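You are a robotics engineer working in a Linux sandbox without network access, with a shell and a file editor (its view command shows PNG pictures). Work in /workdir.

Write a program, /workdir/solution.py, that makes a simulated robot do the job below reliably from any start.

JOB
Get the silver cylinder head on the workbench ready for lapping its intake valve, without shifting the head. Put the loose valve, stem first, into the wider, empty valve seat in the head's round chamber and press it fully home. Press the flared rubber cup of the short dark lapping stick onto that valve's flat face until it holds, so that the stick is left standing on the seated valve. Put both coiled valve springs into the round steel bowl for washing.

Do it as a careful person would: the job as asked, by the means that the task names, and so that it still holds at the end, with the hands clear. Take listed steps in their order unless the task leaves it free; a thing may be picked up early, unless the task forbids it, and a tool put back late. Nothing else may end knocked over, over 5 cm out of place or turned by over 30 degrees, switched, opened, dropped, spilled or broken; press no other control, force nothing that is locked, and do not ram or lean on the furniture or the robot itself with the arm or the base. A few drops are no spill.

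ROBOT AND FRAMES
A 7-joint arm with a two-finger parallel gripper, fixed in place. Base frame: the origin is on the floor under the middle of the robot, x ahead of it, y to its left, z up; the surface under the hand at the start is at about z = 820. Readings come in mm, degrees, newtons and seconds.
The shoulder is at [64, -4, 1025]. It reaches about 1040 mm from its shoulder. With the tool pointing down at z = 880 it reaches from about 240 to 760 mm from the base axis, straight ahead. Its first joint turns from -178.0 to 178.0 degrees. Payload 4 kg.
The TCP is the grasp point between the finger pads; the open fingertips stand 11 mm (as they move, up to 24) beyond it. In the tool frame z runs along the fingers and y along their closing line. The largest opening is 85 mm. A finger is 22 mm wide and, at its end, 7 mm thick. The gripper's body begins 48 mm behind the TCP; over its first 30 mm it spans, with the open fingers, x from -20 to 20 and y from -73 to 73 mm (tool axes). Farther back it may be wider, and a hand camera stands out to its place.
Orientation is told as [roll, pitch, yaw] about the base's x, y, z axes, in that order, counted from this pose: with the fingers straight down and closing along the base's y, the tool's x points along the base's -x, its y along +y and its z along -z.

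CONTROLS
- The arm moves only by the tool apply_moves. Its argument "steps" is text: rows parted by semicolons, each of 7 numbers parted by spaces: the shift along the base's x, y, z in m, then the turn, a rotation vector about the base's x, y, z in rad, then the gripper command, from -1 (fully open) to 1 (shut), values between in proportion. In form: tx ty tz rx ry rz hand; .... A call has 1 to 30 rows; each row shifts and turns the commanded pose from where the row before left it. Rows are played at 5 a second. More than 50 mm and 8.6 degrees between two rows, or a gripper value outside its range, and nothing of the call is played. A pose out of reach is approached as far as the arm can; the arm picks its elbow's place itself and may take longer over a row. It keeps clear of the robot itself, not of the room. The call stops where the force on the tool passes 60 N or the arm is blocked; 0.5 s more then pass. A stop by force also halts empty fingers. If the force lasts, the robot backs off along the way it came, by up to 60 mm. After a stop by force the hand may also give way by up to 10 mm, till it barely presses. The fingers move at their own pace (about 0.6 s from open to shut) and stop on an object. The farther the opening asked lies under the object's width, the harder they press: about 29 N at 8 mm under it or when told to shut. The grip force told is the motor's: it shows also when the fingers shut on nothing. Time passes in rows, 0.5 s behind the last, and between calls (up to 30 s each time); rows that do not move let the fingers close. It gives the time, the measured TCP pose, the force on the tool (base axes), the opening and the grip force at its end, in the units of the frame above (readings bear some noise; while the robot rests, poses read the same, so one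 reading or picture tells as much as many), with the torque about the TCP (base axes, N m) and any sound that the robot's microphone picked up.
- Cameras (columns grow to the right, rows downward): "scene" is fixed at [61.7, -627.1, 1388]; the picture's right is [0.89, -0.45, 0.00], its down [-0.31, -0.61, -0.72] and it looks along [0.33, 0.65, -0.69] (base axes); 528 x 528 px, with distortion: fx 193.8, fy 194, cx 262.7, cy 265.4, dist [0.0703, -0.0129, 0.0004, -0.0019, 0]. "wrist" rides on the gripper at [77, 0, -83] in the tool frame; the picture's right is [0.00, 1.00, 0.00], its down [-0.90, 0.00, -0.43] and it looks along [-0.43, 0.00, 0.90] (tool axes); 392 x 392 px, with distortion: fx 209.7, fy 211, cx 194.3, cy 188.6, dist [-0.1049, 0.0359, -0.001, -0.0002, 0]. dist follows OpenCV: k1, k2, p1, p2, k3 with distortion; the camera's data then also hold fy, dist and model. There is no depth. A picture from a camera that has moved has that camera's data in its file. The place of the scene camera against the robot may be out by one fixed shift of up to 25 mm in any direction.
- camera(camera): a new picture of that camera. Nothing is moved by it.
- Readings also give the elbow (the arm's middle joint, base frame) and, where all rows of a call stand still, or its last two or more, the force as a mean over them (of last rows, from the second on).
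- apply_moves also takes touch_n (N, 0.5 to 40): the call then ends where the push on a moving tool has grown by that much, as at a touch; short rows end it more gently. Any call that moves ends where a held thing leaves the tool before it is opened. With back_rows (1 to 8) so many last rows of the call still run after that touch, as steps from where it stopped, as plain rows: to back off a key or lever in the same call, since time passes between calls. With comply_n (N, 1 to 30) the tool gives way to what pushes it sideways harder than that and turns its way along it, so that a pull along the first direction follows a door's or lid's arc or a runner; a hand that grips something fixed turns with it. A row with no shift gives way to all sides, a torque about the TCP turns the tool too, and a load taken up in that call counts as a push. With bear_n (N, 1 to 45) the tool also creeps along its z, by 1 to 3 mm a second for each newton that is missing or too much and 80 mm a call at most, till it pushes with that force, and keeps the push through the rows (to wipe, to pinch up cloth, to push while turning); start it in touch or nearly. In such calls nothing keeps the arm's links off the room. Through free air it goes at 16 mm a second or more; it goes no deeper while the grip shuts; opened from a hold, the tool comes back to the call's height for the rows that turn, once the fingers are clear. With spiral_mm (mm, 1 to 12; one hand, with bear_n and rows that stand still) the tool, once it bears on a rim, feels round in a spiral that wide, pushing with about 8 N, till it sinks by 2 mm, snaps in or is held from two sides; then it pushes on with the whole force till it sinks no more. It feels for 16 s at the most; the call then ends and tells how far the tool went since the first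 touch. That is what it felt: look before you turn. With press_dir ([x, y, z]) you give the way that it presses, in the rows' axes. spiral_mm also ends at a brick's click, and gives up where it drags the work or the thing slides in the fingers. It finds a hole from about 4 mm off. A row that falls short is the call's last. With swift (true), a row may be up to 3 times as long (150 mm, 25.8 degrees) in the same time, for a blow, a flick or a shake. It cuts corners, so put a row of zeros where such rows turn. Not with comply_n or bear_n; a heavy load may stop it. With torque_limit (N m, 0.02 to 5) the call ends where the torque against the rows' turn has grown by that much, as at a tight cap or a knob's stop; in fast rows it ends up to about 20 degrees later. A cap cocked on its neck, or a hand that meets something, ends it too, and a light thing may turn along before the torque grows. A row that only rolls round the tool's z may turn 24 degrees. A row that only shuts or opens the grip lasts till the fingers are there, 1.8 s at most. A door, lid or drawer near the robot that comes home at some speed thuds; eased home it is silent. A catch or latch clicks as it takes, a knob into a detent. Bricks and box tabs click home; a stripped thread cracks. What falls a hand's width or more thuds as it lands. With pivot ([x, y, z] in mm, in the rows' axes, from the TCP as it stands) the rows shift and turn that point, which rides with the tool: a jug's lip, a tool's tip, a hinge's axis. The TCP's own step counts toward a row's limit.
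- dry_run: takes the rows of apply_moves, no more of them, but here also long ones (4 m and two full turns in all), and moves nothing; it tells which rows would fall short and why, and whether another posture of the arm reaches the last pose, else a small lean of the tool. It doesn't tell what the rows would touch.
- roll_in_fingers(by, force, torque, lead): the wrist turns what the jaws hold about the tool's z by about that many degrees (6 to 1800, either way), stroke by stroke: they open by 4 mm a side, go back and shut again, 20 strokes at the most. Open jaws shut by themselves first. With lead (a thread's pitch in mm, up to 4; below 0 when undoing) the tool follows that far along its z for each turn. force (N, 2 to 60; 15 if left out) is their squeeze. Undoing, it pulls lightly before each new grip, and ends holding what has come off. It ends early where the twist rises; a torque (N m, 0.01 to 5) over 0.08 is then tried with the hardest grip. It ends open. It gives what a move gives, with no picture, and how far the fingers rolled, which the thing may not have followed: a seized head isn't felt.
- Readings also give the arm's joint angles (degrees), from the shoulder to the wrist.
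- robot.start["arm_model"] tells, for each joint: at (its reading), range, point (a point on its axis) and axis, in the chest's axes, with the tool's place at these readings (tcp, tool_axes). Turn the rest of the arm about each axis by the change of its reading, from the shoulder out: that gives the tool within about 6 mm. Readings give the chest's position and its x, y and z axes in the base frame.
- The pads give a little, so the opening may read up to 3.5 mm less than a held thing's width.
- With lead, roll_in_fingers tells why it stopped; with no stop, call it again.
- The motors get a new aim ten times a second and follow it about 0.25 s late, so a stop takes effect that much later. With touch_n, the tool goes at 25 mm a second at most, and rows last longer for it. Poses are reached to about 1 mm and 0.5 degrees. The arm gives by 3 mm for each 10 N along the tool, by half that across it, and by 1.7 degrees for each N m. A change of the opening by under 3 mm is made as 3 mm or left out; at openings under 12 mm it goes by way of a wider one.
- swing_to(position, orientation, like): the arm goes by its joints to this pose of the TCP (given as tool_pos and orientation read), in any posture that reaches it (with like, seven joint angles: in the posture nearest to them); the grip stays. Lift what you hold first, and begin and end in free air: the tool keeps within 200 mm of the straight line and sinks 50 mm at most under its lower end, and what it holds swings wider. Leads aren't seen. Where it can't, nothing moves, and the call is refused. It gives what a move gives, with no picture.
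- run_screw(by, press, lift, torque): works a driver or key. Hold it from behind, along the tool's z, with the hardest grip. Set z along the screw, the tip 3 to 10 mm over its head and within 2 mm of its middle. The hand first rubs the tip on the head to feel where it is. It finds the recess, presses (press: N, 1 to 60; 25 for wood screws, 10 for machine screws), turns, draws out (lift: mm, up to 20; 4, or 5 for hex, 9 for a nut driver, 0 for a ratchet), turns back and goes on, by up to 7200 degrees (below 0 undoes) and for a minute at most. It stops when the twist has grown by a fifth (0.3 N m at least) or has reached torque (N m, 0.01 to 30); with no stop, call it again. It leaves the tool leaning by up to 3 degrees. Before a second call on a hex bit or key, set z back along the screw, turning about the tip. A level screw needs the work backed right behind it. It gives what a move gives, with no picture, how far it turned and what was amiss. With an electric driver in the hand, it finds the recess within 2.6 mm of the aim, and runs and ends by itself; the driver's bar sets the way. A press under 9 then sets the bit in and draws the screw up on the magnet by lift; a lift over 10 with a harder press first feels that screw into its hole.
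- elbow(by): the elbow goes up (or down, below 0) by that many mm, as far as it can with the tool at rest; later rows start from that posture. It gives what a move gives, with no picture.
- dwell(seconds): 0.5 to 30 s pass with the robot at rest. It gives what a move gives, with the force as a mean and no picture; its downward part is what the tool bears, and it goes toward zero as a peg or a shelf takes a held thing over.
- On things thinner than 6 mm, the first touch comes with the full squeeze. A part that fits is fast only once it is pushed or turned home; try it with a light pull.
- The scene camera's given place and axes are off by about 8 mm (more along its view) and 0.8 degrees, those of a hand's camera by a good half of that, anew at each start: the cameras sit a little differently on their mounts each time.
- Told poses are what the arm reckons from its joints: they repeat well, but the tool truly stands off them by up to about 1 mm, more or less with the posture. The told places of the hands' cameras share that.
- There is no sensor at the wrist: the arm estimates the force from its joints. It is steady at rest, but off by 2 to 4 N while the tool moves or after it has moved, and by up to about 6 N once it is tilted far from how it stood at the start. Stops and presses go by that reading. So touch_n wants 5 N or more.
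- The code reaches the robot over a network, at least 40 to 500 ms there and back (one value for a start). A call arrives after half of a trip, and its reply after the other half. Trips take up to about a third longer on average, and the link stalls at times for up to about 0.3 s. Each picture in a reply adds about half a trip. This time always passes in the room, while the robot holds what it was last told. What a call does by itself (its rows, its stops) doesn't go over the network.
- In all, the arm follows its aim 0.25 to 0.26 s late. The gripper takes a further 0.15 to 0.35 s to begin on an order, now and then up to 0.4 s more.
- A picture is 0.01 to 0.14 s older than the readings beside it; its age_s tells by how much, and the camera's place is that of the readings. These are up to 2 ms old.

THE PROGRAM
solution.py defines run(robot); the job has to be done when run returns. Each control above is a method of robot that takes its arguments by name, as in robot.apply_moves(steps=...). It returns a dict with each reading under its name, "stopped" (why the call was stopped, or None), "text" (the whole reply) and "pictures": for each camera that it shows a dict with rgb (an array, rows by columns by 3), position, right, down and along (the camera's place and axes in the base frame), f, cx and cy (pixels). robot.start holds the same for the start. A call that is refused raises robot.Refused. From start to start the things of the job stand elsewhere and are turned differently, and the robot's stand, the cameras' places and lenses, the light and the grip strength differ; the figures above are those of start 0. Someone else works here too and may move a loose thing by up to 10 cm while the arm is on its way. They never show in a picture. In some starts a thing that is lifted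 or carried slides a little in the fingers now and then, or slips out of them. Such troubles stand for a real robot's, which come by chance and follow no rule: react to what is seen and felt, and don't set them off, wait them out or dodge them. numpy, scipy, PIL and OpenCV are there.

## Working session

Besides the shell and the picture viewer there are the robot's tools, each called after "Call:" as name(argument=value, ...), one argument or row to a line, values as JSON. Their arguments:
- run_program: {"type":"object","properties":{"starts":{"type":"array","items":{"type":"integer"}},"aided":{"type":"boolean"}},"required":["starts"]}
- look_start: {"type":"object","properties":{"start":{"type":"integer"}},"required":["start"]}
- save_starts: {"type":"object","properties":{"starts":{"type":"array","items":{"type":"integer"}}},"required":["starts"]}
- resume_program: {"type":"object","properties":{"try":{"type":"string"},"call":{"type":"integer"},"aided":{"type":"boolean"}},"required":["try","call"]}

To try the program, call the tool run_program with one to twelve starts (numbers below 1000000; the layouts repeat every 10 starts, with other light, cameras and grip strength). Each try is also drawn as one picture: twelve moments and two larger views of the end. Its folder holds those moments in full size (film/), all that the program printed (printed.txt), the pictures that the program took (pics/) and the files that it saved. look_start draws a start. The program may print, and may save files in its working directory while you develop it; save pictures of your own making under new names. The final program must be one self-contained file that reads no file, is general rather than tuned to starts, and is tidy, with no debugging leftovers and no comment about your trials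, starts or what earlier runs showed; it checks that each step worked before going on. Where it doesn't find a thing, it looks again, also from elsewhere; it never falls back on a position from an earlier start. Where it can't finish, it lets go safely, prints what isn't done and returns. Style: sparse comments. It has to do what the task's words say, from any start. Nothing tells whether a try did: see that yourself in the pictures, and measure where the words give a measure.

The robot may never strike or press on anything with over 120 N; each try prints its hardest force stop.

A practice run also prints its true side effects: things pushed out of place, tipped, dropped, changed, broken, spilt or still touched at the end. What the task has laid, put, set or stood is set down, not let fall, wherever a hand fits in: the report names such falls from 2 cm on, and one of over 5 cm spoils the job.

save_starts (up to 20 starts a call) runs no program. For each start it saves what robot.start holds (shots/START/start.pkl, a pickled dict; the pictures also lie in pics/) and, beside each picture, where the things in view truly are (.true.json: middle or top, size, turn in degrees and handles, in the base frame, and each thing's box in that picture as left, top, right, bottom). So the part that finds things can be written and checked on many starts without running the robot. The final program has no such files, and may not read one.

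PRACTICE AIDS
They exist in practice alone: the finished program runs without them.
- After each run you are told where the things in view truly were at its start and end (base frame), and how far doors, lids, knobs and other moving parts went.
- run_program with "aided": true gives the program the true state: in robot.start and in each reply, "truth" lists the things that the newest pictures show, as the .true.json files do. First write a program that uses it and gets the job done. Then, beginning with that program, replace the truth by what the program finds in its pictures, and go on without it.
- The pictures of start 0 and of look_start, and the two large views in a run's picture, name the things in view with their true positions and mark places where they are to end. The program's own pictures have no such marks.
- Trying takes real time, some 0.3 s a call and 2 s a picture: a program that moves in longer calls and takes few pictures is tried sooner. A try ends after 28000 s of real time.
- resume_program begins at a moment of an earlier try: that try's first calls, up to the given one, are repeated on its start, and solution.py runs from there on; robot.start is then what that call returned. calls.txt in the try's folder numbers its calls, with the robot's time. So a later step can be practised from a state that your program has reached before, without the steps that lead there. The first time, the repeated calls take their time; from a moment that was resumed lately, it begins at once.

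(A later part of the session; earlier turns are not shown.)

```bash
cd /workdir; cat dev/p1_geometry.py
```

```text
"""Seats the intake valve, sticks the lapping stick onto it and puts both valve springs into the bowl.

Lengths are in mm and angles in degrees, in the robot's base frame unless said otherwise.
"""
import copy
import functools
import itertools
from collections import namedtuple

import cv2
import numpy as np
from scipy import fft, ndimage
from scipy.spatial.transform import Rotation as Rot

X, Y, Z = np.eye(3)
DOWN = np.diag([-1.0, 1.0, -1.0])
SHOULDER = np.array([64.0, -4.0, 1025.0])
BENCH_Z = 820.0
CLUTTER = 60.0  # the hand travels at least this high over the bench
STILL = np.zeros(6)


class Stuck(Exception):
    """A step cannot be done."""


class Dropped(Exception):
    """The held part has left the fingers."""

    def __init__(self, kind):
        super().__init__(f"the {kind} slipped out of the fingers")
        self.kind = kind


# ---------------------------------------------------------------- geometry

def unit(v):
    v = np.asarray(v, float)
    return v / np.maximum(np.linalg.norm(v, axis=-1, keepdims=True), 1e-9)


def apart(a, b):
    """Distance in plan."""
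    return float(np.hypot(a[0] - b[0], a[1] - b[1]))


def wrap(angle):
    return (angle + 180) % 360 - 180


def turn(axis, angle):
    return cv2.Rodrigues(unit(axis) * np.radians(angle))[0]


def heading(yaw, pitch=0.0):
    a, b = np.broadcast_arrays(np.radians(yaw), np.radians(pitch))
    return np.stack([np.cos(a) * np.cos(b), np.sin(a) * np.cos(b), np.sin(b)], -1)


def bearing(v):
    return float(np.degrees(np.arctan2(v[1], v[0])))


def tool_axes(yaw, lean=0.0):
    """Fingers down and turned by yaw; a lean below 0 swings the fingertips toward the camera's side."""
    return turn(Z, yaw) @ turn(Y, -lean) @ DOWN


def yaw_of(R):
    return bearing(R[:, 1]) - 90


def easy_yaw(p):
    """The yaw that leaves the wrist in the middle of its range, with the camera on the far side."""
    return bearing(p - SHOULDER) + 180


def within_reach(p, R):
    """The pose itself, or else drawn toward the robot till the wrist gets there."""
    wrist = p - 305 * R[:, 2] - SHOULDER
    excess = np.hypot(*wrist[:2]) - np.sqrt(max(725 ** 2 - wrist[2] ** 2, 0))
    return p - max(excess, 0) * unit(wrist * [1, 1, 0]), R


def transit(p0, R0, p1, R1):
    """Poses from one pose to another, turning the way that does not wind up the wrist."""
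    y0, y1 = yaw_of(R0), yaw_of(R1)
    swing = wrap(y1 - easy_yaw(p1)) - wrap(y0 - easy_yaw(p0)) + wrap(easy_yaw(p1) - easy_yaw(p0))
    start = turn(Z, -y0) @ R0
    tilt = Rot.from_matrix(turn(Z, -y1) @ R1 @ start.T).as_rotvec()
    count = int(min(24, max(apart(p0, p1) / 30, abs(swing) / 14, np.degrees(np.linalg.norm(tilt)) / 14))) + 2
    return [(p0 + t * (p1 - p0), turn(Z, y0 + t * swing) @ cv2.Rodrigues(t * tilt)[0] @ start)
            for t in np.linspace(0, 1, count)]


def corners(x, y, z):
    return np.array(list(itertools.product(x, y, z)), float)


def to_base(pose, q):
    """Points of a level frame at pose = (x, y, z, yaw), in the base frame."""
    return pose[:3] + np.asarray(q, float) @ turn(Z, pose[3]).T


def to_local(pose, P):
    return (P - pose[:3]) @ turn(Z, pose[3])


def box_distance(q, low, high):
    d = np.maximum(np.subtract(low, q), q - high)
    return np.linalg.norm(np.maximum(d, 0), axis=-1) + np.minimum(d.max(-1), 0)


def line_distance(q, a, b):
    q, ab = q - a, np.subtract(b, a)
    return np.linalg.norm(q - np.clip(q @ ab / (ab @ ab), 0, 1)[..., None] * ab, axis=-1)


# ---------------------------------------------------------------- shapes

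def ring(x, y, r, sign, step=2.0):
    """Edge points (x, y, nx, ny, sign) on a circle; sign 1 is brighter outside, -1 inside, 0 either."""
    n = heading(np.linspace(0, 360, max(12, int(2 * np.pi * r / step)), endpoint=False) + 0.1)[:, :2]
    return np.c_[(x, y) + r * n, n, np.full(len(n), sign)]


def side(a, b, sign, step=2.0):
    """Edge points on a line; outside is to the right of the way from a to b."""
    a, b = np.array(a, float), np.array(b, float)
    p = np.linspace(a, b, max(2, int(np.linalg.norm(b - a) / step)))
    d = unit(b - a)
    return np.c_[p, np.tile([d[1], -d[0], sign], (len(p), 1))]


def rounded_box(a, b, r, sign):
    arcs = ring(0, 0, r, sign, 3.0)
    arcs[:, :2] += np.sign(arcs[:, :2]) * [a - r, b - r]
    return np.vstack([arcs] + [side((k * a, k * (r - b)), (k * a, k * (b - r)), sign, 3.0) for k in (1, -1)]
                     + [side((k * (a - r), k * b), (k * (r - a), k * b), sign, 3.0) for k in (1, -1)])


class Body:
    """A turned part. Its profile lists (distance from the top end, radius, edge sign from there on)."""

    def __init__(self, profile, face=None):
        self.s, self.r, signs = np.array(profile, float).T
        self.length, self.face = self.s[-1], face
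        points = np.c_[self.s, self.r]
        normals = np.r_[[[-1, 0]], unit(np.diff(points, axis=0))[:, ::-1] * [-1, 1], [[1, 0]]]
        sides, rims = [], []
        for i, (p, before, n) in enumerate(zip(points, normals, normals[1:])):
            if before[0] * n[1] - before[1] * n[0] < -0.3:
                angles = np.linspace(0, 2 * np.pi, int(max(12, 4 * p[1])), endpoint=False) + 0.05
                rims += [(*p, *unit(before + n), signs[i], a) for a in angles]
            if n[1] > 0.2:
                count = int(max(1, np.linalg.norm(points[i + 1] - p) / 1.5))
                sides += [(*(p + (points[i + 1] - p) * (k + 0.5) / count), *n, signs[i], hand)
                          for k in range(count) for hand in (-1, 1)]
        self.sides, self.rims = np.array(sides), np.array(rims)

    def outline(self, top, axis, view):
        """Pixels, normals and edge signs of the outline; the sign is nan where it is hidden."""
        eye = view.pose()[0]
        level = (eye - top) @ axis
        away = top + level * axis - eye
        s, r, ns, nr, sign, _ = np.r_[self.sides, self.rims].T
        k = len(self.sides)
        sin = (-ns[:k] * (s[:k] - level) / nr[:k] - r[:k]) / max(np.linalg.norm(away), 1e-3)
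        keep = np.r_[np.abs(sin) < 0.95, np.ones(len(self.rims), bool)]
        sin = np.clip(sin, -1, 1)
        cos = np.r_[self.sides[:, 5] * np.sqrt(1 - sin ** 2), np.cos(self.rims[:, 5])]
        out = np.outer(cos, np.cross(axis, unit(away))) + np.outer(np.r_[sin, np.sin(self.rims[:, 5])], unit(away))
        P = top + s[:, None] * axis + r[:, None] * out
        ray = unit(P - eye)
        N = ns[:, None] * axis + nr[:, None] * out
        across = unit(np.cross(np.cross(axis, out[k:]), ray[k:]))
        N[k:] = across * np.sign((across * N[k:]).sum(1))[:, None]
        t = np.r_[-np.geomspace(0.6, 70, 20), np.geomspace(0.6, 70, 20)]
        q = (P + 0.2 * N - top)[:, None] + t[:, None] * ray[:, None]
        along = q @ axis
        keep &= ((q * q).sum(2) - along ** 2 >= np.interp(along, self.s, self.r, 0, 0) ** 2 - 1e-6).all(1)
        if self.face is not None and level < -5:
            N[s == 0] *= np.sign((N * out).sum(1))[s == 0, None]
            keep, sign = keep | (s == 0), np.where(s == 0, self.face, sign)
        uv = view.project(P)
        return uv, unit(view.project(P + 0.3 * N) - uv), np.where(keep, sign, np.nan)

    def footprint(self):
        """The outline from above when it lies along x, centred."""
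        s, r, ns, nr, sign, hand = self.sides.T
        ends = [side((0, self.r[0] - 1), (0, 1 - self.r[0]), sign[0], 1.5),
                side((self.length, 1 - self.r[-1]), (self.length, self.r[-1] - 1), sign[-1], 1.5)]
        return np.vstack([np.c_[s, r * hand, ns, nr * hand, sign]] + ends) - [self.length / 2, 0, 0, 0, 0]


# The head's frame lies on its top face, with x toward the chain slot.
HEAD = np.vstack([ring(29.28, -32.58, 4.18, 1), ring(-29.52, -32.66, 4.16, 1), ring(31.19, 27.22, 4.16, 1),
                  ring(-32.62, 27.13, 4.57, 1), ring(74.11, -39.49, 2.75, 1), ring(-3.71, 0.28, 26.98, 1),
                  side((62.69, -38), (62.56, 42), 1), side((47.57, 42), (47.7, -38), 1),
                  side((51.5, -41.96), (59, -41.96), 1), side((59, 46.66), (51.5, 46.66), 1),
                  side((74.17, -14), (70.73, 48), -1), side((62, 56.48), (44, 56.48), -1),
                  side((81.88, -46), (83.13, -32), -1)])
HEAD_HEIGHT = 90.0
HEAD_BOXES = [((-64, -57, -90), (86, 60, 0)), ((-31, -93, -62), (29, 85, -19))]
GUIDE = np.array([-0.58, -13.13, -32.0])
SEAT = np.array([-0.58, -13.13, -8.5])
EXHAUST = np.array([-0.5, 13.0, -8.5])
BARE_PATCH = np.array([36.0, -3.0, 0.0])

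BOWL_RIM, BOWL_FLOOR, BOWL_HEIGHT = ring(0, 0, 72.5, -1, 3.0), ring(0, 0, 55.5, -1, 3.0), 59.0
TRAY, TRAY_HEIGHT = np.r_[rounded_box(119.8, 79.8, 31, -1), rounded_box(109.5, 69.5, 21, 1)], 44.0

TULIP = [(0, 12.5, 1), (1.2, 12.5, 1), (3.2, 10.4, 1), (4.2, 7.5, 1), (5.5, 5, 1), (7.5, 3.6, 1), (11, 2.8, 1)]
CUP = [(54.9, 3.7, 1), (55, 4.8, 1), (61.5, 6, 1), (65, 8.8, 1), (66, 8.8, 1)]
SOCKET = [(0, 5.9, 1), (17, 5.9, 1), (17.1, 3.7, 1)]
SPRING = Body([(0, 10, 1), (36, 10, 1)])
HELD_BODIES = {"valve": Body(TULIP + [(18.5, 2.5, 1), (66.8, 2.5, 1), (68, 1.7, 1)], face=0),
               "stick": Body(SOCKET + CUP, face=0), "spring": SPRING}
WIDTHS = {"valve": 25.0, "stick": 12.0, "spring": 20.5}

# How a part can rest: its looks then, the height of its top end, its pitch, and where along it to grip.
Rest = namedtuple("Rest", "kind body rise pitch grip")
RESTS = [Rest("valve", Body(TULIP + [(18.4, 2.5, 1), (18.5, 1.9, -1), (68, 1.8, -1)]), 12.4, -8.4, 0.7),
         Rest("stick", Body(SOCKET + CUP, face=-1), 66, -90, 10),
         Rest("stick", Body([(0, 4.5, -1), (17, 4.5, -1), (17.1, 3.9, 1)] + CUP), 6, 2.6, 13),
         Rest("spring", SPRING, 36, -90, 10),
         Rest("spring", SPRING, 10.3, 0, 18)]


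def fingertip(gap):
    return float(np.interp(gap, [0, 25, 45, 65, 85], [23.8, 23.6, 21.7, 17.8, 11.3]))


def finger_parts(gap):
    """Convex parts of both fingers, in the tool frame."""
    g, t = gap / 2, fingertip(gap)
    base = corners((-15, 15), (g, g + 25), (t - 59, t - 40))
    parts = [np.r_[corners((-11, 11), (g, g + 7.5), (t,)), corners((-11, 11), (g, g + 13), (t - 40,))], base,
             np.r_[base, corners((-19, 19), (8, 60 + gap / 6.5), (-95, -65))]]
    return parts + [p * [1, -1, 1] for p in parts]


@functools.lru_cache(None)
def hand_points(gap):
    """Points all over the hand, its camera and the wrist, in the tool frame."""
    wrist = np.vstack([44 * heading(np.arange(0, 360, 45)) + z * Z for z in (-100, -350)])
    parts = finger_parts(gap) + [wrist, corners((30, 98), (-18, 18), (-117, -85)),
                                 corners((-53, -30), (-18, 18), (-115, -82)), corners((0, 75), (-45, 45), (-180, -145))]
    points = np.vstack(parts + [np.linspace(a, b, 2 + int(np.linalg.norm(a - b) / 5))
                                for part in parts for a, b in itertools.combinations(part, 2)])
    cell = np.select([points[:, 2:] > -18, points[:, 2:] > -125], [4.0, 11.0], 30.0)
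    return points[np.unique(np.c_[np.round(points / cell), cell], axis=0, return_index=True)[1]]
```

```bash
cd /workdir; cat dev/p2_vision.py
```

```text
# ---------------------------------------------------------------- vision

class View:
    """A picture of the hand camera at the tool pose p, R."""

    def __init__(self, pic, p, R, gap, camera):
        self.p, self.R, self.camera = p, R, camera
        self.f = np.array([pic["f"], pic.get("fy", pic["f"])])
        self.c = np.array([pic["cx"], pic["cy"]])
        self.dist = np.array(pic.get("dist", np.zeros(5)), float)
        self.rgb = cv2.GaussianBlur(np.asarray(pic["rgb"], np.float32), (0, 0), 0.6)
        self.set_gray(self.rgb.mean(2))
        self.open = np.ones_like(self.gray)
        for part in finger_parts(gap) + [corners((-20, 20), (-38, 38), (-95, -57))]:
            self.hide(p + part @ R.T)

    def set_gray(self, gray):
        self.gray, self.tone = gray, np.log(gray + 10)

    def steel(self):
        """A copy in which bare steel is light and wood is dark."""
        view, rgb = copy.copy(self), cv2.GaussianBlur(self.rgb, (0, 0), 0.7) + 10
        view.set_gray(100 * (rgb[..., 2] / rgb[..., 0]) ** 2 * (rgb.mean(2) / 100) ** 0.3)
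        return view

    def hide(self, points):
        hull = cv2.convexHull(np.round(self.project(points)).astype(np.int32))
        self.open = cv2.polylines(cv2.fillConvexPoly(self.open.copy(), hull, 0), [hull], True, 0, 3)

    def pose(self):
        place, axes = self.camera.mount()
        return self.p + self.R @ place, self.R @ axes

    def project(self, P):
        eye, axes = self.pose()
        q = (P - eye) @ axes
        n = q[..., :2] / np.maximum(q[..., 2:], 5.0)
        k1, k2, p1, p2, k3 = self.dist
        x, y = np.clip(n[..., 0], -1.3, 1.3), np.clip(n[..., 1], -1.3, 1.3)
        r = np.minimum(x * x + y * y, 2.2)
        skew = np.stack([2 * p1 * x * y + p2 * (r + 2 * x * x), p1 * (r + 2 * y * y) + 2 * p2 * x * y], -1)
        return (n * (1 + r * (k1 + r * (k2 + r * k3)))[..., None] + skew) * self.f + self.c

    def middle(self, z):
        """Where the middle of the picture's open part lies at height z."""
        eye, axes = self.pose()
        ray = axes @ [0, -0.1, 1]
        return eye + ray * (z - eye[2]) / min(ray[2], -0.2)

    def scale(self, P):
        return self.f[0] / np.linalg.norm(P - self.pose()[0])

    def read(self, image, uv, outside="nearest"):
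        return ndimage.map_coordinates(image, [uv[..., 1], uv[..., 0]], order=1, mode=outside)

    def shows(self, uv):
        return self.read(self.open, uv, "constant") > 0.99

    def edges(self, uv, normal, sign, reach):
        """For each outline point: how far along its normal the nearest edge lies, and how clear it is."""
        t = np.arange(-reach - 1, reach + 1.01, 0.5)
        g = self.read(self.gray, uv[:, None] + t[:, None] * normal[:, None])
        slope, t, rows = g[:, 2:] - g[:, :-2], t[1:-1], np.arange(len(uv))
        slope = np.where(sign[:, None] == 0, np.abs(slope), slope * sign[:, None])
        i = 1 + np.argmax((slope * np.exp(-0.5 * (t / reach) ** 2))[:, 1:-1], 1)
        for _ in range(2):
            i = np.clip(i + np.argmax([slope[rows, i + k] for k in (-1, 0, 1)], 0) - 1, 1, len(t) - 2)
        a, b, c = (slope[rows, i + k] for k in (-1, 0, 1))
        offset = t[i] + 0.25 * np.clip((a - c) / np.minimum(a - 2 * b + c, -1e-6), -2, 2)
        return offset, np.clip(6 * b / (g[rows, i + 1] + 25) - 0.2, 0, 1) * (b >= np.maximum(a, c))


class Camera:
    """The hand camera's mount: as given at the start, plus a fitted shift and turn."""

    def __init__(self, pic, p, R):
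        axes = np.array([pic["right"], pic["down"], pic["along"]], float).T
        self.place, self.axes = R.T @ (pic["position"] - p), Rot.from_matrix(R.T @ axes).as_matrix()
        self.fix = np.zeros(6)

    def mount(self):
        return self.place + self.axes @ self.fix[:3], self.axes @ cv2.Rodrigues(np.radians(self.fix[3:]))[0]


def fit_edges(outline, x, sigma, views, reaches):
    """Adjusts x till outline(x, view) lies on the pictures' edges; also gives the share of it that does."""
    x = np.array(x, float)
    start, sigma = x.copy(), np.array(sigma, float)
    for reach in reaches:
        H, g = np.diag(sigma ** -2.0), (start - x) / sigma ** 2
        found = visible = 0.0
        for view in views:
            uv, normal, sign = outline(x, view)
            offset, clear = view.edges(uv, normal, np.nan_to_num(sign), reach)
            seen = view.shows(uv) & view.shows(uv + offset[:, None] * normal) & ~np.isnan(sign)
            if seen.any():
                J = np.stack([((outline(x + d, view)[0] - uv) * normal).sum(1) / 0.02 for d in 0.02 * np.eye(len(x))], 1)
                w = seen * clear / (1 + (offset / (0.3 * reach)) ** 2) ** 2
                H += J.T @ (J * w[:, None])
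                g += J.T @ (w * offset)
                found += (seen * clear * np.exp(-offset ** 2)).sum()
                visible += seen.sum()
        x += np.linalg.solve(H, g)
    return x, found / max(visible, 40)


def contrast(view, uv, normal, sign, scale):
    """How well light and dark match an outline and how plain its surroundings are; None if it is hidden."""
    uv, normal, sign = (a[np.abs(sign) == 1] for a in (uv, normal, sign))
    weight = 1 / (np.linalg.norm(uv[:, None] - uv, axis=2) < 1.5).sum(1)
    step = normal * max(1.3, 1.2 * scale)
    seen = view.shows(uv + step) & view.shows(uv - step)
    if weight @ seen <= 0.6 * weight.sum():
        return None
    good = np.tanh(sign * (view.read(view.tone, uv + step) - view.read(view.tone, uv - step)) / 0.25)
    parts = [np.average(good[m], weights=weight[m]) for m in (seen & (sign > 0), seen & (sign < 0)) if m.any()]
    around = view.read(view.tone, uv + 3 * step)[seen]
    plain = np.average(np.exp(-((around - np.median(around)) / 0.4) ** 2), weights=weight[seen])
    return float(0.5 * (np.mean(parts) + min(parts))), float(plain)


def flat_outline(shape, pose, view):
    """Pixels, normals and edge signs of a level shape at pose = (x, y, z, yaw)."""
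    axes = turn(Z, pose[3])[:, :2]
    P = pose[:3] + shape[:, :2] @ axes.T
    uv = view.project(P)
    along = unit(view.project(P + (shape[:, [3, 2]] * [-0.5, 0.5]) @ axes.T) - uv)
    return uv, along[:, ::-1] * [-1, 1], shape[:, 4]


def fit_flat(shape, pose, sigma, views, reaches=(4, 3, 2, 2)):
    return fit_edges(lambda x, view: flat_outline(shape, x, view), pose, sigma, views, reaches)


def find_flat(shape, z, view, yaws, cell, count, near=None):
    """The best few (score, pose) of a level shape at height z, by matching the directions of its edges."""
    mid, size = (view.middle(z), 480) if near is None else (near, 240)
    steps = (np.arange(size) - size // 2) * cell
    grid = np.stack(np.broadcast_arrays(mid[0] + steps[None], mid[1] + steps[:, None], z), -1)
    uv = view.project(grid)
    gy, gx = np.gradient(cv2.GaussianBlur(view.read(view.tone, uv), (0, 0), 0.9))
    spectrum = fft.fft2(((gx + 1j * gy) / (np.hypot(gx, gy) + 0.04) * view.shows(uv)).astype(np.complex64))
    best, angle = np.zeros((size, size), np.float32), np.zeros((size, size))
    for yaw in yaws:
        spin = np.exp(1j * np.radians(yaw))
        p = np.round((shape[:, 0] + 1j * shape[:, 1]) * spin / cell)
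        kernel = np.zeros((size, size), np.complex64)
        np.add.at(kernel, (p.imag.astype(int), p.real.astype(int)), (shape[:, 2] + 1j * shape[:, 3]) * spin * shape[:, 4])
        score = fft.ifft2(spectrum * np.conj(fft.fft2(kernel))).real / len(shape)
        angle[score > best] = yaw
        best = np.maximum(best, score)
    i, j = np.nonzero((best == cv2.dilate(best, np.ones((11, 11)))) & (best > 0.1))
    return [(float(best[i[k], j[k]]), np.r_[grid[i[k], j[k]], angle[i[k], j[k]]])
            for k in np.argsort(-best[i, j])[:count]]


class Part:
    """A small part at rest on a floor; x holds the place of its middle and the bearing of its axis."""

    def __init__(self, rest, x, floor):
        self.rest, self.x, self.floor = rest, np.array(x, float), floor
        self.kind, self.body, self.standing = rest.kind, rest.body, rest.pitch == -90
        self.score = 0.0

    def pose(self, x=None):
        x = self.x if x is None else x
        axis = heading(x[2], self.rest.pitch)
        return np.r_[x[:2] - axis[:2] * self.body.length / 2, self.floor + self.rest.rise], axis

    def at(self, s):
        top, axis = self.pose()
        return top + s * axis

    @property
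    def middle(self):
        return self.at(self.body.length / 2)

    def rate(self, views):
        """Scores it in the views that show it; a single view counts for less."""
        marks = [contrast(v, *self.body.outline(*self.pose(), v), v.scale(self.middle)) for v in views]
        marks = [match * (0.4 + 0.6 * plain) for match, plain in filter(None, marks)]
        self.score = sum(marks) / (len(marks) + 0.3 * (len(marks) < min(2, len(views))) + 1e-9)
        return self.score

    def fit(self, views, reaches=(3, 2, 2)):
        self.x = fit_edges(lambda x, v: self.body.outline(*self.pose(x), v), self.x, (4, 4, 8), views, reaches)[0]
        return self.rate(views)


def rough_poses(rest, view, floor, near):
    body = rest.body
    if rest.pitch == -90:
        ends = [(ring(0, 0, body.r[0], body.face or 1, 1.5), rest.rise), (ring(0, 0, body.r[-1], 1, 1.5), 1)]
        return [pose for shape, z in ends for _, pose in find_flat(shape, floor + z, view, [0], 1.5, 12, near)]
    z = floor + rest.rise + np.sin(np.radians(rest.pitch)) * body.length / 2
    return [pose for _, pose in find_flat(body.footprint(), z, view, range(0, 360, 5), 1.5, 8, near)]


class Held:
    """A part in the fingers; x holds its top end in the tool frame, its pivot about y and its skew."""

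    def __init__(self, part, p, R):
        top, axis = part.pose()
        axis = R.T @ axis
        self.part, self.body = part, HELD_BODIES[part.kind]
        self.x = np.r_[R.T @ (top - p) * [1, 0, 1], bearing(axis[[2, 0]]), np.degrees(np.arcsin(axis[1]))]
        self.grip_pivot, self.grip_tilt = self.x[3], turn(Z, -yaw_of(R)) @ R

    def pose(self, x=None):
        x = self.x if x is None else x
        return x[:3], heading(x[3], x[4])[[1, 2, 0]]

    @property
    def end(self):
        top, axis = self.pose()
        return top + self.body.length * axis

    def points(self):
        top, axis = self.pose()
        around = heading(np.arange(0, 360, 45))[:, :2] @ [Y, np.cross(axis, Y)]
        s = np.linspace(0, self.body.length, 6)
        return np.vstack([top + a * axis + r * around for a, r in zip(s, np.interp(s, self.body.s, self.body.r))])

    def upright(self, yaw):
        """Tool axes that point the part straight down."""
        return turn(Z, yaw) @ turn(X, -self.x[4]) @ turn(Y, -self.x[3]) @ DOWN

    def outline(self, x, view):
        top, axis = self.pose(x)
        return self.body.outline(view.p + view.R @ top, view.R @ axis, view)

    def measure(self, views):
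        """Fits the pose to pictures with different backgrounds, of which the brightest is kept."""
        view = copy.copy(views[0])
        view.set_gray(np.max([v.gray for v in views], 0))
        trials = []
        for pivot in (0, -5, 5, -10, 10, -16, 16, -24, 24):
            x, share = fit_edges(self.outline, self.x + [0, 0, 0, pivot, 0], (2, 0.7, 2, 5, 3), [view], (6, 4, 3, 2, 2))
            uv, normal, sign = self.outline(x, view)
            end = view.project(view.p + view.R @ (x[:3] + self.body.length * self.pose(x)[1]))
            near_end = np.linalg.norm(uv - end, axis=1) < 2 * self.body.r[-1] + 3
            match = contrast(view, uv, normal, np.where(near_end, sign, np.nan), 1.5)
            trials.append((share + 0.5 * (match[0] if match else 0) - 0.002 * abs(x[3] - self.x[3]), x))
        score, x = max(trials, key=lambda t: t[0])
        if score > 0.5:
            self.x = x
        return score > 0.5
```

```bash
cd /workdir; cat dev/p3_motion.py
```

```text
# ---------------------------------------------------------------- motion

class Bench:
    """What is known of the things that the hand has to keep clear of."""

    def __init__(self, scene_camera):
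        self.z, self.scene_camera = BENCH_Z, np.array(scene_camera, float)
        self.head = self.bowl = self.tray = None
        self.parts = []

    def note(self, kind, parts, around, radius):
        """Replaces what was known of such parts around a place."""
        self.parts = [p for p in self.parts if p.kind != kind or apart(p.middle, around) > radius] + parts

    def in_bowl(self, place):
        return self.bowl is not None and apart(place, self.bowl) < 62

    def outside_tray(self, P):
        return box_distance(to_local(self.tray, P)[..., :2], (-89, -49), (89, 49)) - 31

    def floor_at(self, place):
        in_tray = self.tray is not None and self.outside_tray(np.r_[place[:2], self.z]) < -10
        return self.z + (4 if self.in_bowl(place) else 2 if in_tray else 0)

    def clearance(self, P, but=None):
        """The least distance of the points from all that stands on the bench."""
        gaps = [np.linalg.norm(P - self.scene_camera, axis=1) - 120]
        if self.head is not None:
            gaps += [box_distance(to_local(self.head, P), *box) for box in HEAD_BOXES]
        if self.bowl is not None:
            out = np.linalg.norm(P[:, :2] - self.bowl[:2], axis=1)
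            gaps.append(line_distance(np.c_[out, P[:, 2] - self.z], (59, 4), (69, BOWL_HEIGHT - 3)) - 4)
        if self.tray is not None:
            gaps.append(line_distance(np.c_[self.outside_tray(P), P[:, 2] - self.z], (-17, 2), (-5, TRAY_HEIGHT - 3)) - 4)
        gaps += [line_distance(P, p.at(0), p.at(p.body.length)) - p.body.r.max() for p in self.parts if p is not but]
        return float(min(gap.min() for gap in gaps))


class Arm:
    """Moves the hand, keeps its readings and notices when a held part is lost."""

    def __init__(self, robot, bench):
        self.robot, self.bench, self.held, self.opening = robot, bench, None, 85.0
        self.take(robot.start)
        self.camera = Camera(robot.start["pictures"]["wrist"], self.p, self.R)

    def take(self, reply):
        self.p = np.array(reply["tool_pos"], float)
        self.R = Rot.from_euler("xyz", reply["orientation"], degrees=True).as_matrix() @ DOWN
        self.gap, self.stopped, self.text = reply["finger_gap"], reply["stopped"], reply["text"]
        if self.held and (self.gap < 2.5 or "left the tool" in self.text):
            kind, self.held = self.held.part.kind, None
            raise Dropped(kind)

    def rows(self, path, step, angle=8.0):
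        rows, p0, R0 = [], self.p, self.R
        for p, R in path:
            w = Rot.from_matrix(R @ R0.T).as_rotvec()
            n = int(max(np.linalg.norm(p - p0) / step, np.degrees(np.linalg.norm(w)) / angle)) + 1
            rows += [np.r_[(p - p0) / 1000, w] / n] * n
            p0, R0 = p, R
        return rows

    def steps(self, rows):
        return ";".join(" ".join(f"{v:.6f}" for v in (*row, 1 - self.opening / 42.5)) for row in rows)

    def play(self, rows, **options):
        for i in range(0, len(rows), 30):
            self.take(self.robot.apply_moves(steps=self.steps(rows[i:i + 30]), **options))
            if self.stopped:
                break

    def follow(self, path, step=45.0):
        self.play(self.rows(path, min(step, 30) if self.held else step) + [STILL] * 2)
        if self.stopped or np.linalg.norm(self.p - path[-1][0]) > 25:
            raise Stuck("the arm did not get where it was sent")

    def shift(self, by, step=20.0):
        self.follow([(self.p + by, self.R)], step)

    def settle(self, p, R, tolerance=0.4):
        for _ in range(3):
            self.follow([(p, R)], 15)
            if np.linalg.norm(self.p - p) < tolerance:
                break

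    def feel(self, p, R, force, step):
        """Moves toward p till the hand touches something; tells whether it did."""
        self.play(self.rows([(p, R)], step), touch_n=force)
        return bool(self.stopped)

    def sink(self, depth):
        """Goes down in short steps, gentler than a stop by force; tells whether it got all the way."""
        aim, count = self.p[2], int(np.ceil(depth / 2.1))
        for _ in range(count):
            aim -= depth / count
            self.play([np.r_[0, 0, -depth / count / 1000, 0, 0, 0], STILL])
            if self.stopped or self.p[2] > aim + 1.1:
                return False
        return True

    def press(self, force):
        self.play([STILL] * 6, bear_n=force, press_dir=[0, 0, -1])

    def grip(self, opening):
        self.held, self.opening = None, opening
        self.play([STILL] * 4)

    def swing(self, p, R):
        """Goes to a pose high over the bench, with the elbow up and the wrist unwound."""
        angles = Rot.from_matrix(R @ DOWN.T).as_euler("xyz", degrees=True)
        like = [bearing(p - SHOULDER), 30, 0, 80, 0, 70, 0]
        self.take(self.robot.swing_to(position=p.tolist(), orientation=angles.tolist(), like=like))

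    def points(self, p, R, opening=None):
        """Points of the hand and of what it holds, at a pose."""
        if opening is None and self.held:
            return p + np.r_[hand_points(round(self.gap)), self.held.points()] @ R.T
        return p + hand_points(round(self.opening if opening is None else opening)) @ R.T

    def route(self, p, R):
        """The lowest way to a pose that stays well over everything."""
        for height in self.bench.z + np.arange(60, 420, 20):
            path = transit(np.r_[self.p[:2], max(self.p[2], height)], self.R, np.r_[p[:2], max(p[2], height)], R)
            path = [within_reach(*pose) for pose in path]
            swept = (self.points(*pose) for pose in path)
            if all(P[:, 2].min() > self.bench.z + CLUTTER and self.bench.clearance(P) > 16 for P in swept):
                return path + [(p, R)]
        return None

    def plan(self, options):
        """The route to the first option that the arm can follow, and that option: a list of poses."""
        near = (o for o in options if all(apart(within_reach(p, R)[0], p) < 4 for p, R in o))
        for poses in itertools.islice(near, 20):
            path = self.route(*poses[0])
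            if path:
                reply = self.robot.dry_run(steps=self.steps(self.rows(path + poses[1:], 1000, 180)))
                if "would fall short" not in reply["text"]:
                    return path, poses
        return None, None

    def travel(self, options):
        """Goes to the first pose of the first possible option and returns that option."""
        path, poses = self.plan(options)
        if path is None:
            raise Stuck("no clear way there")
        self.follow(path)
        return poses

    def view(self):
        return View(self.robot.camera(camera="wrist")["pictures"]["wrist"], self.p, self.R, self.gap, self.camera)

    def aim(self, target, distance, spin, lean):
        """The pose from which the camera sees the target, above the fingers in its picture."""
        R, (place, axes) = tool_axes(easy_yaw(target) + spin, lean), self.camera.mount()
        return target - R @ (place + distance * axes @ unit([0, -0.35 if self.held else -0.1, 1])), R

    def look(self, target, stands, count):
        """Pictures of a place from the first few possible stands: (distance, spin, lean)."""
        views = []
        if not self.held:
            self.opening = 85.0
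        for stand in stands:
            pose = self.aim(target, *stand)
            path = self.bench.clearance(self.points(*pose)) > 16 and self.plan([[pose]])[0]
            if path:
                self.follow(path)
                views.append(self.view())
                if len(views) == count:
                    break
        return views
```

```bash
cd /workdir; cat dev/p4_job.py
```

```text
# ---------------------------------------------------------------- the job

SWEEPS = [(460, -18, (40, 13, -14, -41)), (560, -42, (-45, -20, 5, 30, 55)), (380, -12, (75, 45, 15, -15, -45, -70))]
HEAD_STANDS = [(230, 0, -25), (175, 0, -40), (175, -80, -20), (175, 80, -20), (175, 0, 0), (200, 40, -45), (200, -40, -45)]
PART_STANDS = [(235, 35, -48), (235, -50, -8), (235, -35, -48), (235, 50, -8), (235, 0, -25), (260, 0, -55),
               (300, 20, -65), (300, -20, -65), (300, 90, -10), (300, -90, -10), (340, 0, -25)]
SIDE_STANDS = [(220, 35, -55), (220, -35, -55), (220, 0, -55), (260, 60, -50), (260, -60, -50)]
TOP_STANDS = [(260, 0, -18), (260, 40, -25), (260, -40, -25), (300, 90, -18), (300, -90, -18), (300, 0, -5)]
FOUND = 0.4


class Job:
    def __init__(self, robot):
        self.robot = robot
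        self.bench = Bench(robot.start["pictures"]["scene"]["position"])
        self.arm = Arm(robot, self.bench)
        self.overview, self.last_seen, self.spare_place = [], {}, None

    # finding things

    def sweep(self, radius, lean, bearings):
        """Pictures from an arc high over the bench."""
        arm, views = self.arm, []
        for angle in bearings:
            p, R = SHOULDER + radius * heading(angle) + (self.bench.z + 290 - SHOULDER[2]) * Z, tool_axes(angle + 180, lean)
            path = self.bench.clearance(arm.points(p, R)) > 60 and arm.plan([[(p, R)]])[0]
            if path:
                arm.follow(path)
                views.append(arm.view())
        return views

    def unwind(self):
        """Rises and takes up the posture that leaves every joint room."""
        arm, top = self.arm, self.bench.z + 290
        rise = np.arange(arm.p[2] + 25, top - 30, 25)
        arm.play(arm.rows([within_reach(np.r_[arm.p[:2], z], arm.R) for z in rise], 30))
        p = SHOULDER + 460 * heading(np.clip(bearing(arm.p - SHOULDER), -40, 40)) + (top - SHOULDER[2]) * Z
        arm.swing(p, tool_axes(easy_yaw(p), -18))

    def find_head(self):
        bench = self.bench
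        self.unwind()
        for sweep, rise in itertools.product(SWEEPS, (0, 35, -35)):
            if rise == 0:
                views = self.sweep(*sweep)
                self.overview += views
            z = BENCH_Z + HEAD_HEIGHT + rise
            fits = [fit_flat(HEAD, pose, (10, 10, 15, 5), [view]) for view in views
                    for _, pose in find_flat(HEAD, z, view, range(0, 360, 4), 2.0, 2)]
            pose, share = max(fits, key=lambda fit: fit[1], default=(None, 0))
            if share > 0.45:
                bench.head = pose
                close = self.arm.look(pose[:3], HEAD_STANDS, 5)
                if len(close) >= 3 and self.calibrate(close):
                    self.overview += close[:2]
                    self.find_tray(self.overview)
                    bench.bowl = next(iter(self.rough_bowls(self.overview)), None)
                    return True
                bench.head = None
        return False

    def calibrate(self, views):
        """Fits the head's pose and the camera's mount together."""
        bench, camera = self.bench, self.arm.camera

        def outline(x, view):
            camera.fix = x[4:10]
            uv, normal, sign = flat_outline(HEAD, x[:4], view)
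            return uv + normal * (sign * x[10])[:, None], normal, sign

        x, sigma = np.r_[bench.head, np.zeros(7)], (20, 20, 15, 10, 5, 5, 10, 0.6, 0.6, 0.6, 1)
        x, share = fit_edges(outline, x, sigma, views, (10, 8, 6, 4, 3, 2))
        x, _ = fit_edges(outline, x, sigma, views + self.overview, (3, 2, 2, 2))
        camera.fix = x[4:10] * (share > 0.5)
        if share > 0.5:
            bench.head, bench.z = x[:4], x[2] - HEAD_HEIGHT
        return share > 0.5

    def refit_head(self, views):
        """The head's pose as it appears from where the hand now is."""
        pose, share = fit_flat(HEAD, self.bench.head, (2, 2, 0.5, 0.5), views)
        return pose if share > 0.4 else self.bench.head

    def find_tray(self, views, near=None):
        found = [(score, view, pose) for view in views
                 for score, pose in find_flat(TRAY, self.bench.z + TRAY_HEIGHT, view, range(0, 180, 4), 2.0, 1, near)]
        score, view, pose = max(found, key=lambda f: f[0], default=(0, None, None))
        if score > 0.52:
            self.bench.tray = fit_flat(TRAY, pose, (10, 10, 0.01, 5), [view])[0]

    def rough_bowls(self, views, least=0.42, near=None):
        z, poses = self.bench.z + BOWL_HEIGHT, []
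        found = [f for view in views for f in find_flat(BOWL_RIM, z, view.steel(), [0], 2.0, 2, near)]
        for score, pose in sorted(found, key=lambda f: -f[0]):
            if score > least and all(apart(pose, other) > 60 for other in poses):
                poses.append(pose)
        return poses

    def bowl_places(self):
        if self.bench.bowl is not None:
            yield self.bench.bowl
        for sweep in SWEEPS:
            yield from self.rough_bowls(self.sweep(*sweep))[:3]

    def bowl_in(self, view, near):
        """The bowl's pose from a picture that looks into it, or None."""
        bench = self.bench
        for _, pose in find_flat(BOWL_FLOOR, bench.z + 4, view, [0], 2.0, 2, near):
            pose, share = fit_flat(BOWL_FLOOR, pose, (5, 5, 0.01, 0.01), [view])
            pose[2] = bench.z + BOWL_HEIGHT
            rim = contrast(view.steel(), *flat_outline(BOWL_RIM, pose, view), 3 * view.scale(pose[:3]))
            if share > 0.4 and (rim is None or rim[0] > 0.15):
                return pose
        return None

    def look_into_bowl(self):
        """Finds the bowl anew and returns the springs in it."""
        bench = self.bench
        for guess in self.bowl_places():
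            for _ in range(2):
                views = self.clear_views(self.arm.look(np.r_[guess[:2], bench.z + 30], TOP_STANDS, 2))
                pose = next((p for p in (self.bowl_in(v, guess) for v in views[::-1]) if p is not None), None)
                if pose is not None and apart(pose, guess) < 30:
                    springs = [p for p in self.candidates("spring", views, pose) if p.score > FOUND and apart(p.middle, pose) < 62]
                    bench.bowl = pose
                    bench.note("spring", springs, pose, 160)
                    return springs
                guess = next(iter(self.rough_bowls(views)), None) if pose is None else pose
                if guess is None:
                    break
                bench.bowl = guess
        raise Stuck("the bowl is not to be found")

    def clear_views(self, views):
        """Copies of the views with the head and the held part left out."""
        views = [copy.copy(view) for view in views]
        for view in views:
            for low, high in HEAD_BOXES:
                view.hide(to_base(self.bench.head, corners(*zip(low, high))))
            if self.arm.held:
                view.hide(view.p + self.arm.held.points() @ view.R.T)
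        return views

    def candidates(self, kind, views, near=None):
        """Possible parts of a kind in the views, the likeliest first."""
        bench, rough = self.bench, []
        for rest, view in itertools.product((r for r in RESTS if r.kind == kind), views):
            for pose in rough_poses(rest, view, bench.z + 1, near):
                part = Part(rest, pose[[0, 1, 3]], bench.floor_at(pose))
                if 200 < apart(pose, SHOULDER) < 950 and part.rate([view]) > 0.12 and part.fit([view]) > 0.25:
                    part.score += part.rate(views)
                    rough.append(part)
        parts = distinct(rough, lambda a, b: a.rest is b.rest and apart(a.at(0), b.at(0)) < 6)[:10]
        for part in parts:
            part.fit(views)
        return distinct(parts, lambda a, b: line_distance(a.middle, b.at(0), b.at(b.body.length)) < 16)

    def inspect(self, kind, place):
        """Looks closely at a place; returns the parts of a kind there that are still to be fetched."""
        bench, place = self.bench, np.r_[place[:2], self.bench.z + 20]
        views = self.clear_views(self.arm.look(place, PART_STANDS, 2))
        if bench.tray is None or apart(place, bench.tray) < 200:
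            self.find_tray(views, place)
        parts = [part for part in self.candidates(kind, views, place) if part.score > FOUND]
        parts = parts[:2 if kind == "spring" else 1]
        bench.note(kind, parts, place, 120 if kind == "spring" else np.inf)
        return [part for part in parts if self.wanted(part)]

    def wanted(self, part):
        return part.kind != "spring" or not self.bench.in_bowl(part.middle)

    def places(self, kind):
        """Places worth a close look: where it last was, then what ever wider searches turn up."""
        if kind in self.last_seen:
            yield self.last_seen.pop(kind)
        for views in itertools.chain([self.overview], (self.sweep(*sweep) for sweep in SWEEPS)):
            parts = [p for p in self.candidates(kind, self.clear_views(views)) if p.score > 0.25 and self.wanted(p)]
            yield from (part.middle for part in parts[:2])

    def find(self, kind):
        for place in self.places(kind):
            parts = self.inspect(kind, place)
            if parts and apart(parts[0].middle, place) > 70:
                parts = self.inspect(kind, parts[0].middle)
            if parts:
                return parts
        raise Stuck(f"the {kind} is not to be found")

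    # taking and leaving things

    def grasps(self, part, anyhow):
        """Hover and grip poses with room for the hand, the best first."""
        bench, point, width = self.bench, part.at(part.rest.grip), WIDTHS[part.kind]
        if part.standing:
            turns = [(easy_yaw(point) + spin, lean, abs(lean + 12) / 5)
                     for spin in range(-150, 151, 15) for lean in (0, -12, -20, -27, -35)]
        elif anyhow or part.kind == "spring":
            turns = [(part.x[2] + flip, lean, abs(lean) / 5) for flip in (0, 180) for lean in (0, -12, 12, -25, 25)]
        else:
            turns = [(part.x[2] + 180, lean, abs(lean + 27) / 2) for lean in (-17, -22, -27, -33, -40)]
        rated = []
        for (yaw, lean, cost), slack in itertools.product(turns, (20, 13, 8)):
            R, tilt = tool_axes(yaw, lean), np.radians(abs(lean))
            spare = min(2.5, 0.2 * (point[2] - part.floor))
            cover = min(11.7, (point[2] - part.floor - spare - 11 * np.sin(tilt)) / np.cos(tilt))
            p = point - (fingertip(width) - cover) * R[:, 2]
            hand = self.arm.points(p, R, width + slack)
            room = min(bench.clearance(hand + rise * Z, part) for rise in (0, 15, 35))
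            if room > 1.5 and cover > -1.5:
                cost += abs(wrap(yaw - easy_yaw(point))) / 40 - min(room, 12) - slack / 3
                rated.append((cost, [(p + 50 * Z, R), (p, R)], width + slack))
        return [option[1:] for option in sorted(rated, key=lambda option: option[0])]

    def grasp(self, part, anyhow=False):
        """Takes a part up; None if there is no way to grip it, False if it was not where it had been seen."""
        arm = self.arm
        options = self.grasps(part, anyhow)
        arm.opening = WIDTHS[part.kind] + 20
        path, poses = arm.plan(poses for poses, _ in options)
        if path is None:
            return None
        arm.follow(path)
        self.last_seen[part.kind] = part.middle
        before, view = copy.copy(part), arm.view()
        if part.fit([view], (5, 3, 2, 2)) < 0.12 or apart(part.middle, before.middle) > 6:
            return False
        spin = turn(Z, 0 if part.standing else part.x[2] - before.x[2])
        p = part.at(part.rest.grip) + spin @ (poses[1][0] - before.at(part.rest.grip))
        R = spin @ poses[1][1]
        arm.grip(next(opening for option, opening in options if option is poses))
        arm.settle(p + 45 * Z, R, 0.8)
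        if not arm.feel(p + 3 * Z, R, 8, 5):
            arm.settle(p, R, 0.6)
        if arm.p[2] < p[2] + 3:
            opening = arm.opening
            arm.grip(0)
            if abs(arm.gap - WIDTHS[part.kind]) < 3:
                self.bench.parts.remove(part)
                arm.held = Held(part, arm.p, arm.R)
                arm.shift(45 * Z, 10)
                return True
            arm.grip(opening)
        arm.shift(50 * Z)
        return False

    def fetch(self, kind):
        """Finds a part and takes it up; one that lies awkwardly is first laid down better."""
        for _ in range(6):
            parts = self.find(kind)
            if self.spare_place is None and parts[0].floor == self.bench.z:
                self.spare_place = parts[0].middle
            results = (self.grasp(part) for part in parts)
            taken = next((result for result in results if result is not None), None)
            if taken:
                return
            if taken is None:
                self.unwind()
                self.last_seen[kind] = parts[0].middle
                if self.grasp(parts[0], anyhow=True):
                    self.put_aside()
        raise Stuck(f"the {kind} could not be gripped")

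    def resting(self, yaw, middle, floor):
        """The pose in which the held part rests on a floor as it did before."""
        held = self.arm.held
        R = turn(Z, yaw) @ turn(Y, held.grip_pivot - held.x[3]) @ held.grip_tilt
        top, axis = held.pose()
        p = np.r_[middle[:2], 0] - R @ (top + axis * held.body.length / 2)
        p[2] = floor + held.part.rest.rise - (R @ top)[2]
        return p, R

    def set_down(self, p, R, opening):
        """Lowers the held part till it touches, lets go and rises."""
        arm = self.arm
        if not arm.feel(p + 8 * Z, R, 7, 5):
            arm.feel(p - 3 * Z, R, 5, 1.2)
        arm.grip(opening)
        arm.shift(70 * Z)

    def put_aside(self):
        """Sets the held part down on free bench, pointing away from the robot where it can."""
        arm, held = self.arm, self.arm.held
        centre = held.part.middle if self.spare_place is None else self.spare_place
        rated = []
        for offset, spin in itertools.product(np.r_[[0 * X], 50 * heading(np.arange(0, 360, 60))], range(-150, 151, 30)):
            place = centre + offset
            p, R = self.resting(easy_yaw(place) + spin, place, self.bench.floor_at(place))
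            askew = 0 if held.part.standing else wrap(bearing(R @ held.pose()[1]) - bearing(place - SHOULDER))
            room = min(self.bench.clearance(arm.points(p, R)), 50)
            if room > 5:
                cost = (abs(askew) + 0.5 * abs(spin)) / 4 + np.linalg.norm(offset) / 5 - room
                rated.append((cost, [(p + 40 * Z, R), (p, R)]))
        pose = arm.travel(poses for _, poses in sorted(rated, key=lambda option: option[0]))[1]
        self.last_seen[held.part.kind] = pose[0]
        self.set_down(*pose, WIDTHS[held.part.kind] + 15)

    def line_up(self, spot):
        """Turns the held part upright and measures it against the head's bare top.

        Returns the tool pose that puts its lower end on a spot of the head.
        """
        arm, held, head = self.arm, self.arm.held, self.bench.head
        for _ in range(3):
            steep = held.x[3] > 20
            spins = (-120, 120, -150, 150, -170, 170, -100, 100) if steep else (wrap(yaw_of(arm.R) - easy_yaw(arm.p)), 0, 40, -40)
            options = []
            for spin in spins:
                R = held.upright(easy_yaw(head[:3]) + spin)
                ray = R @ (held.end - arm.camera.mount()[0])
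                ahead = unit(ray * [1, 1, 0])
                start = to_base(head, BARE_PATCH) + ray * 25 / min(ray[2], -40) - R @ held.end
                end = to_base(head, spot) - R @ held.end - (22 if held.part.kind == "valve" else 0) * Z
                body = hand_points(round(arm.gap))
                if self.bench.clearance(end + body[body[:, 2] < -30] @ R.T) > 6:
                    options.append([(start - 14 * ahead, R), (start, R), (start + 14 * ahead, R), (end, R)])
            poses, views = arm.travel(options), []
            for pose in poses[:3]:
                arm.follow([pose])
                views.append(arm.view())
            before = held.x.copy()
            if not held.measure(views):
                raise Stuck(f"the {held.part.kind} does not sit in the fingers as it should")
            if np.abs(held.x - before)[3:].max() < 4:
                break
        R = held.upright(yaw_of(arm.R))
        return to_base(self.refit_head(views), spot) - R @ held.end, R

    # the valve

    def seat_is_filled(self):
        """Compares the intake seat with the face of the exhaust valve beside it."""
        bench = self.bench
        views = self.arm.look(bench.head[:3], [(190, 0, -22), (190, 40, -25), (190, -40, -25), (230, 0, -35)], 1)
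        if not views:
            raise Stuck("the head cannot be looked at")
        bench.head = self.refit_head(views)
        disc = np.vstack([r * heading(np.arange(0, 360, 20)) for r in (2, 4, 6, 8)])
        intake, exhaust = (views[0].read(views[0].gray, views[0].project(to_base(bench.head, c + disc))) for c in (SEAT, EXHAUST))
        return np.percentile(intake, 25) > 0.7 * np.median(exhaust)

    def find_guide(self, p, R):
        """Pecks at the likeliest spots around p till the stem goes into the valve guide."""
        arm = self.arm
        spots = np.array(list(itertools.product(np.arange(-3, 3.1, 0.2), repeat=2))) @ [X, Y]
        spread = (spots @ R[:, 1] / 0.6) ** 2 + (spots @ np.cross(R[:, 1], Z) / 1.0) ** 2
        belief = (1 + spread / 4) ** -3
        catches = np.linalg.norm(spots[:, None] - spots, axis=2) < 0.7
        arm.settle(np.r_[p[:2], arm.p[2]], R, 1.0)
        arm.settle(p + 36 * Z, R)
        if not arm.sink(32):
            return False
        for _ in range(9):
            arm.settle(p + spots[np.argmax(catches @ belief)] + 3.5 * Z, R, 0.3)
            tried = (arm.p - p) * [1, 1, 0]
            if arm.sink(10):
                return True
            belief *= 1 - 0.85 * (np.linalg.norm(spots - tried, axis=1) < 0.7)
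            arm.shift(2 * Z)
        return False

    def insert_valve(self):
        arm = self.arm
        for _ in range(4):
            p, R = self.line_up(GUIDE)
            if self.find_guide(p, R):
                fingers = arm.p + finger_parts(arm.gap)[0] @ arm.R.T
                arm.sink(fingers[:, 2].min() - self.bench.head[2] - 1.5)
                arm.grip(34)
                arm.shift(-40 * arm.R[:, 2])
                return
            arm.follow([(np.r_[arm.p[:2], p[2] + 55], arm.R)], 10)
        raise Stuck("the stem does not find the valve guide")

    def press_valve(self):
        """Presses on the valve's face with the shut fingers; tells whether it lies at the seat's height."""
        arm, head = self.arm, self.bench.head
        p = to_base(head, SEAT + 2 * Y) + fingertip(0) * Z
        yaws = sorted((head[3], head[3] + 180), key=lambda yaw: abs(wrap(yaw - easy_yaw(p))))
        arm.opening = 0.0
        R = arm.travel([(p + 50 * Z, tool_axes(yaw)), (p, tool_axes(yaw))] for yaw in yaws)[0][1]
        arm.settle(p + 40 * Z, R)
        if not arm.feel(p + 6 * Z, R, 7, 4):
            arm.feel(p - 4 * Z, R, 7, 1.2)
        arm.press(22)
        height = arm.p[2] - p[2]
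        arm.shift(60 * Z)
        return abs(height) < 2.5

    def seat_valve(self):
        if not self.seat_is_filled():
            self.fetch("valve")
            self.insert_valve()
        return self.seat_is_filled() and self.press_valve()

    # the stick

    def stick_stands(self):
        seat = to_base(self.bench.head, SEAT)
        stick = Part(next(r for r in RESTS if r.kind == "stick" and r.pitch == -90), [*seat[:2], 0], seat[2])
        self.bench.note("stick", [stick], seat, 30)
        views = self.arm.look(stick.middle, SIDE_STANDS, 2)
        if stick.fit(views) > 0.3 and apart(stick.middle, seat) < 5:
            return True
        self.bench.parts.remove(stick)
        return False

    def stand_stick(self):
        arm = self.arm
        self.fetch("stick")
        p, R = self.line_up(SEAT)
        arm.settle(np.r_[p[:2], arm.p[2]], R, 1.0)
        for force in (12, 18, 25):
            arm.settle(p + 14 * Z, R)
            arm.feel(p - 6 * Z, R, 8, 2)
            sounds = arm.text
            arm.press(force)
            if "snap" in sounds + arm.text:
                break
        else:
            raise Stuck("the cup does not take hold")
        arm.grip(40)
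        arm.shift(60 * Z)
        self.last_seen["stick"] = p
        return self.stick_stands()

    # the springs

    def lower_into_bowl(self):
        arm, bench = self.arm, self.bench
        for again in range(4):
            before = bench.bowl
            self.look_into_bowl()
            rated = []
            for angle, spin in itertools.product(range(0, 360, 30), range(-90, 91, 30)):
                place = bench.bowl[:3] + 21 * heading(angle)
                p, R = self.resting(easy_yaw(place) + spin, place, bench.z + 4)
                room = min(bench.clearance(arm.points(p, R, 32)), bench.clearance(arm.points(p, R)))
                rated.append((abs(spin) / 30 - min(room, 16), [(p + 78 * Z, R), (p, R)]))
            p, R = arm.travel(poses for _, poses in sorted(rated, key=lambda option: option[0]))[1]
            seen = self.rough_bowls(self.clear_views([arm.view()]), 0.15, bench.bowl)[:1] + [before] * (again > 0)
            if any(apart(pose, bench.bowl) < 8 for pose in seen):
                self.set_down(p, R, 32)
                return
        raise Stuck("the bowl is not where it was seen")

    def wash_springs(self):
        missing = 2 - len(self.look_into_bowl())
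        for _ in range(missing):
            self.fetch("spring")
            self.lower_into_bowl()
        return missing <= 0 or len(self.look_into_bowl()) >= 2

    # the whole

    def attempt(self, step, tries):
        """Repeats a step till it has worked, with empty fingers after each try."""
        for _ in range(tries):
            for action in (step, self.recover):
                try:
                    if action():
                        return True
                except (Stuck, Dropped, self.robot.Refused) as trouble:
                    print(f"{action.__name__}: {trouble}")
                    if isinstance(trouble, Dropped):
                        self.last_seen[trouble.kind] = self.arm.p
        return False

    def recover(self):
        if self.arm.held:
            self.put_aside()


def distinct(parts, same):
    """The parts by falling score, without those that repeat a better one."""
    kept = []
    for part in sorted(parts, key=lambda p: -p.score):
        if not any(same(part, other) for other in kept):
            kept.append(part)
    return kept


def run(robot):
    job = Job(robot)
    head = job.attempt(job.find_head, 2)
    valve = head and job.attempt(job.seat_valve, 4)
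    stick = valve and job.attempt(job.stand_stick, 4)
    springs = head and job.attempt(job.wash_springs, 5)
    undone = [what for what, done in (("seating the valve", valve), ("standing the stick on the valve", stick),
                                      ("putting both springs into the bowl", springs)) if not done]
    print("Not done: " + ", ".join(undone) if undone else "All done.")
```

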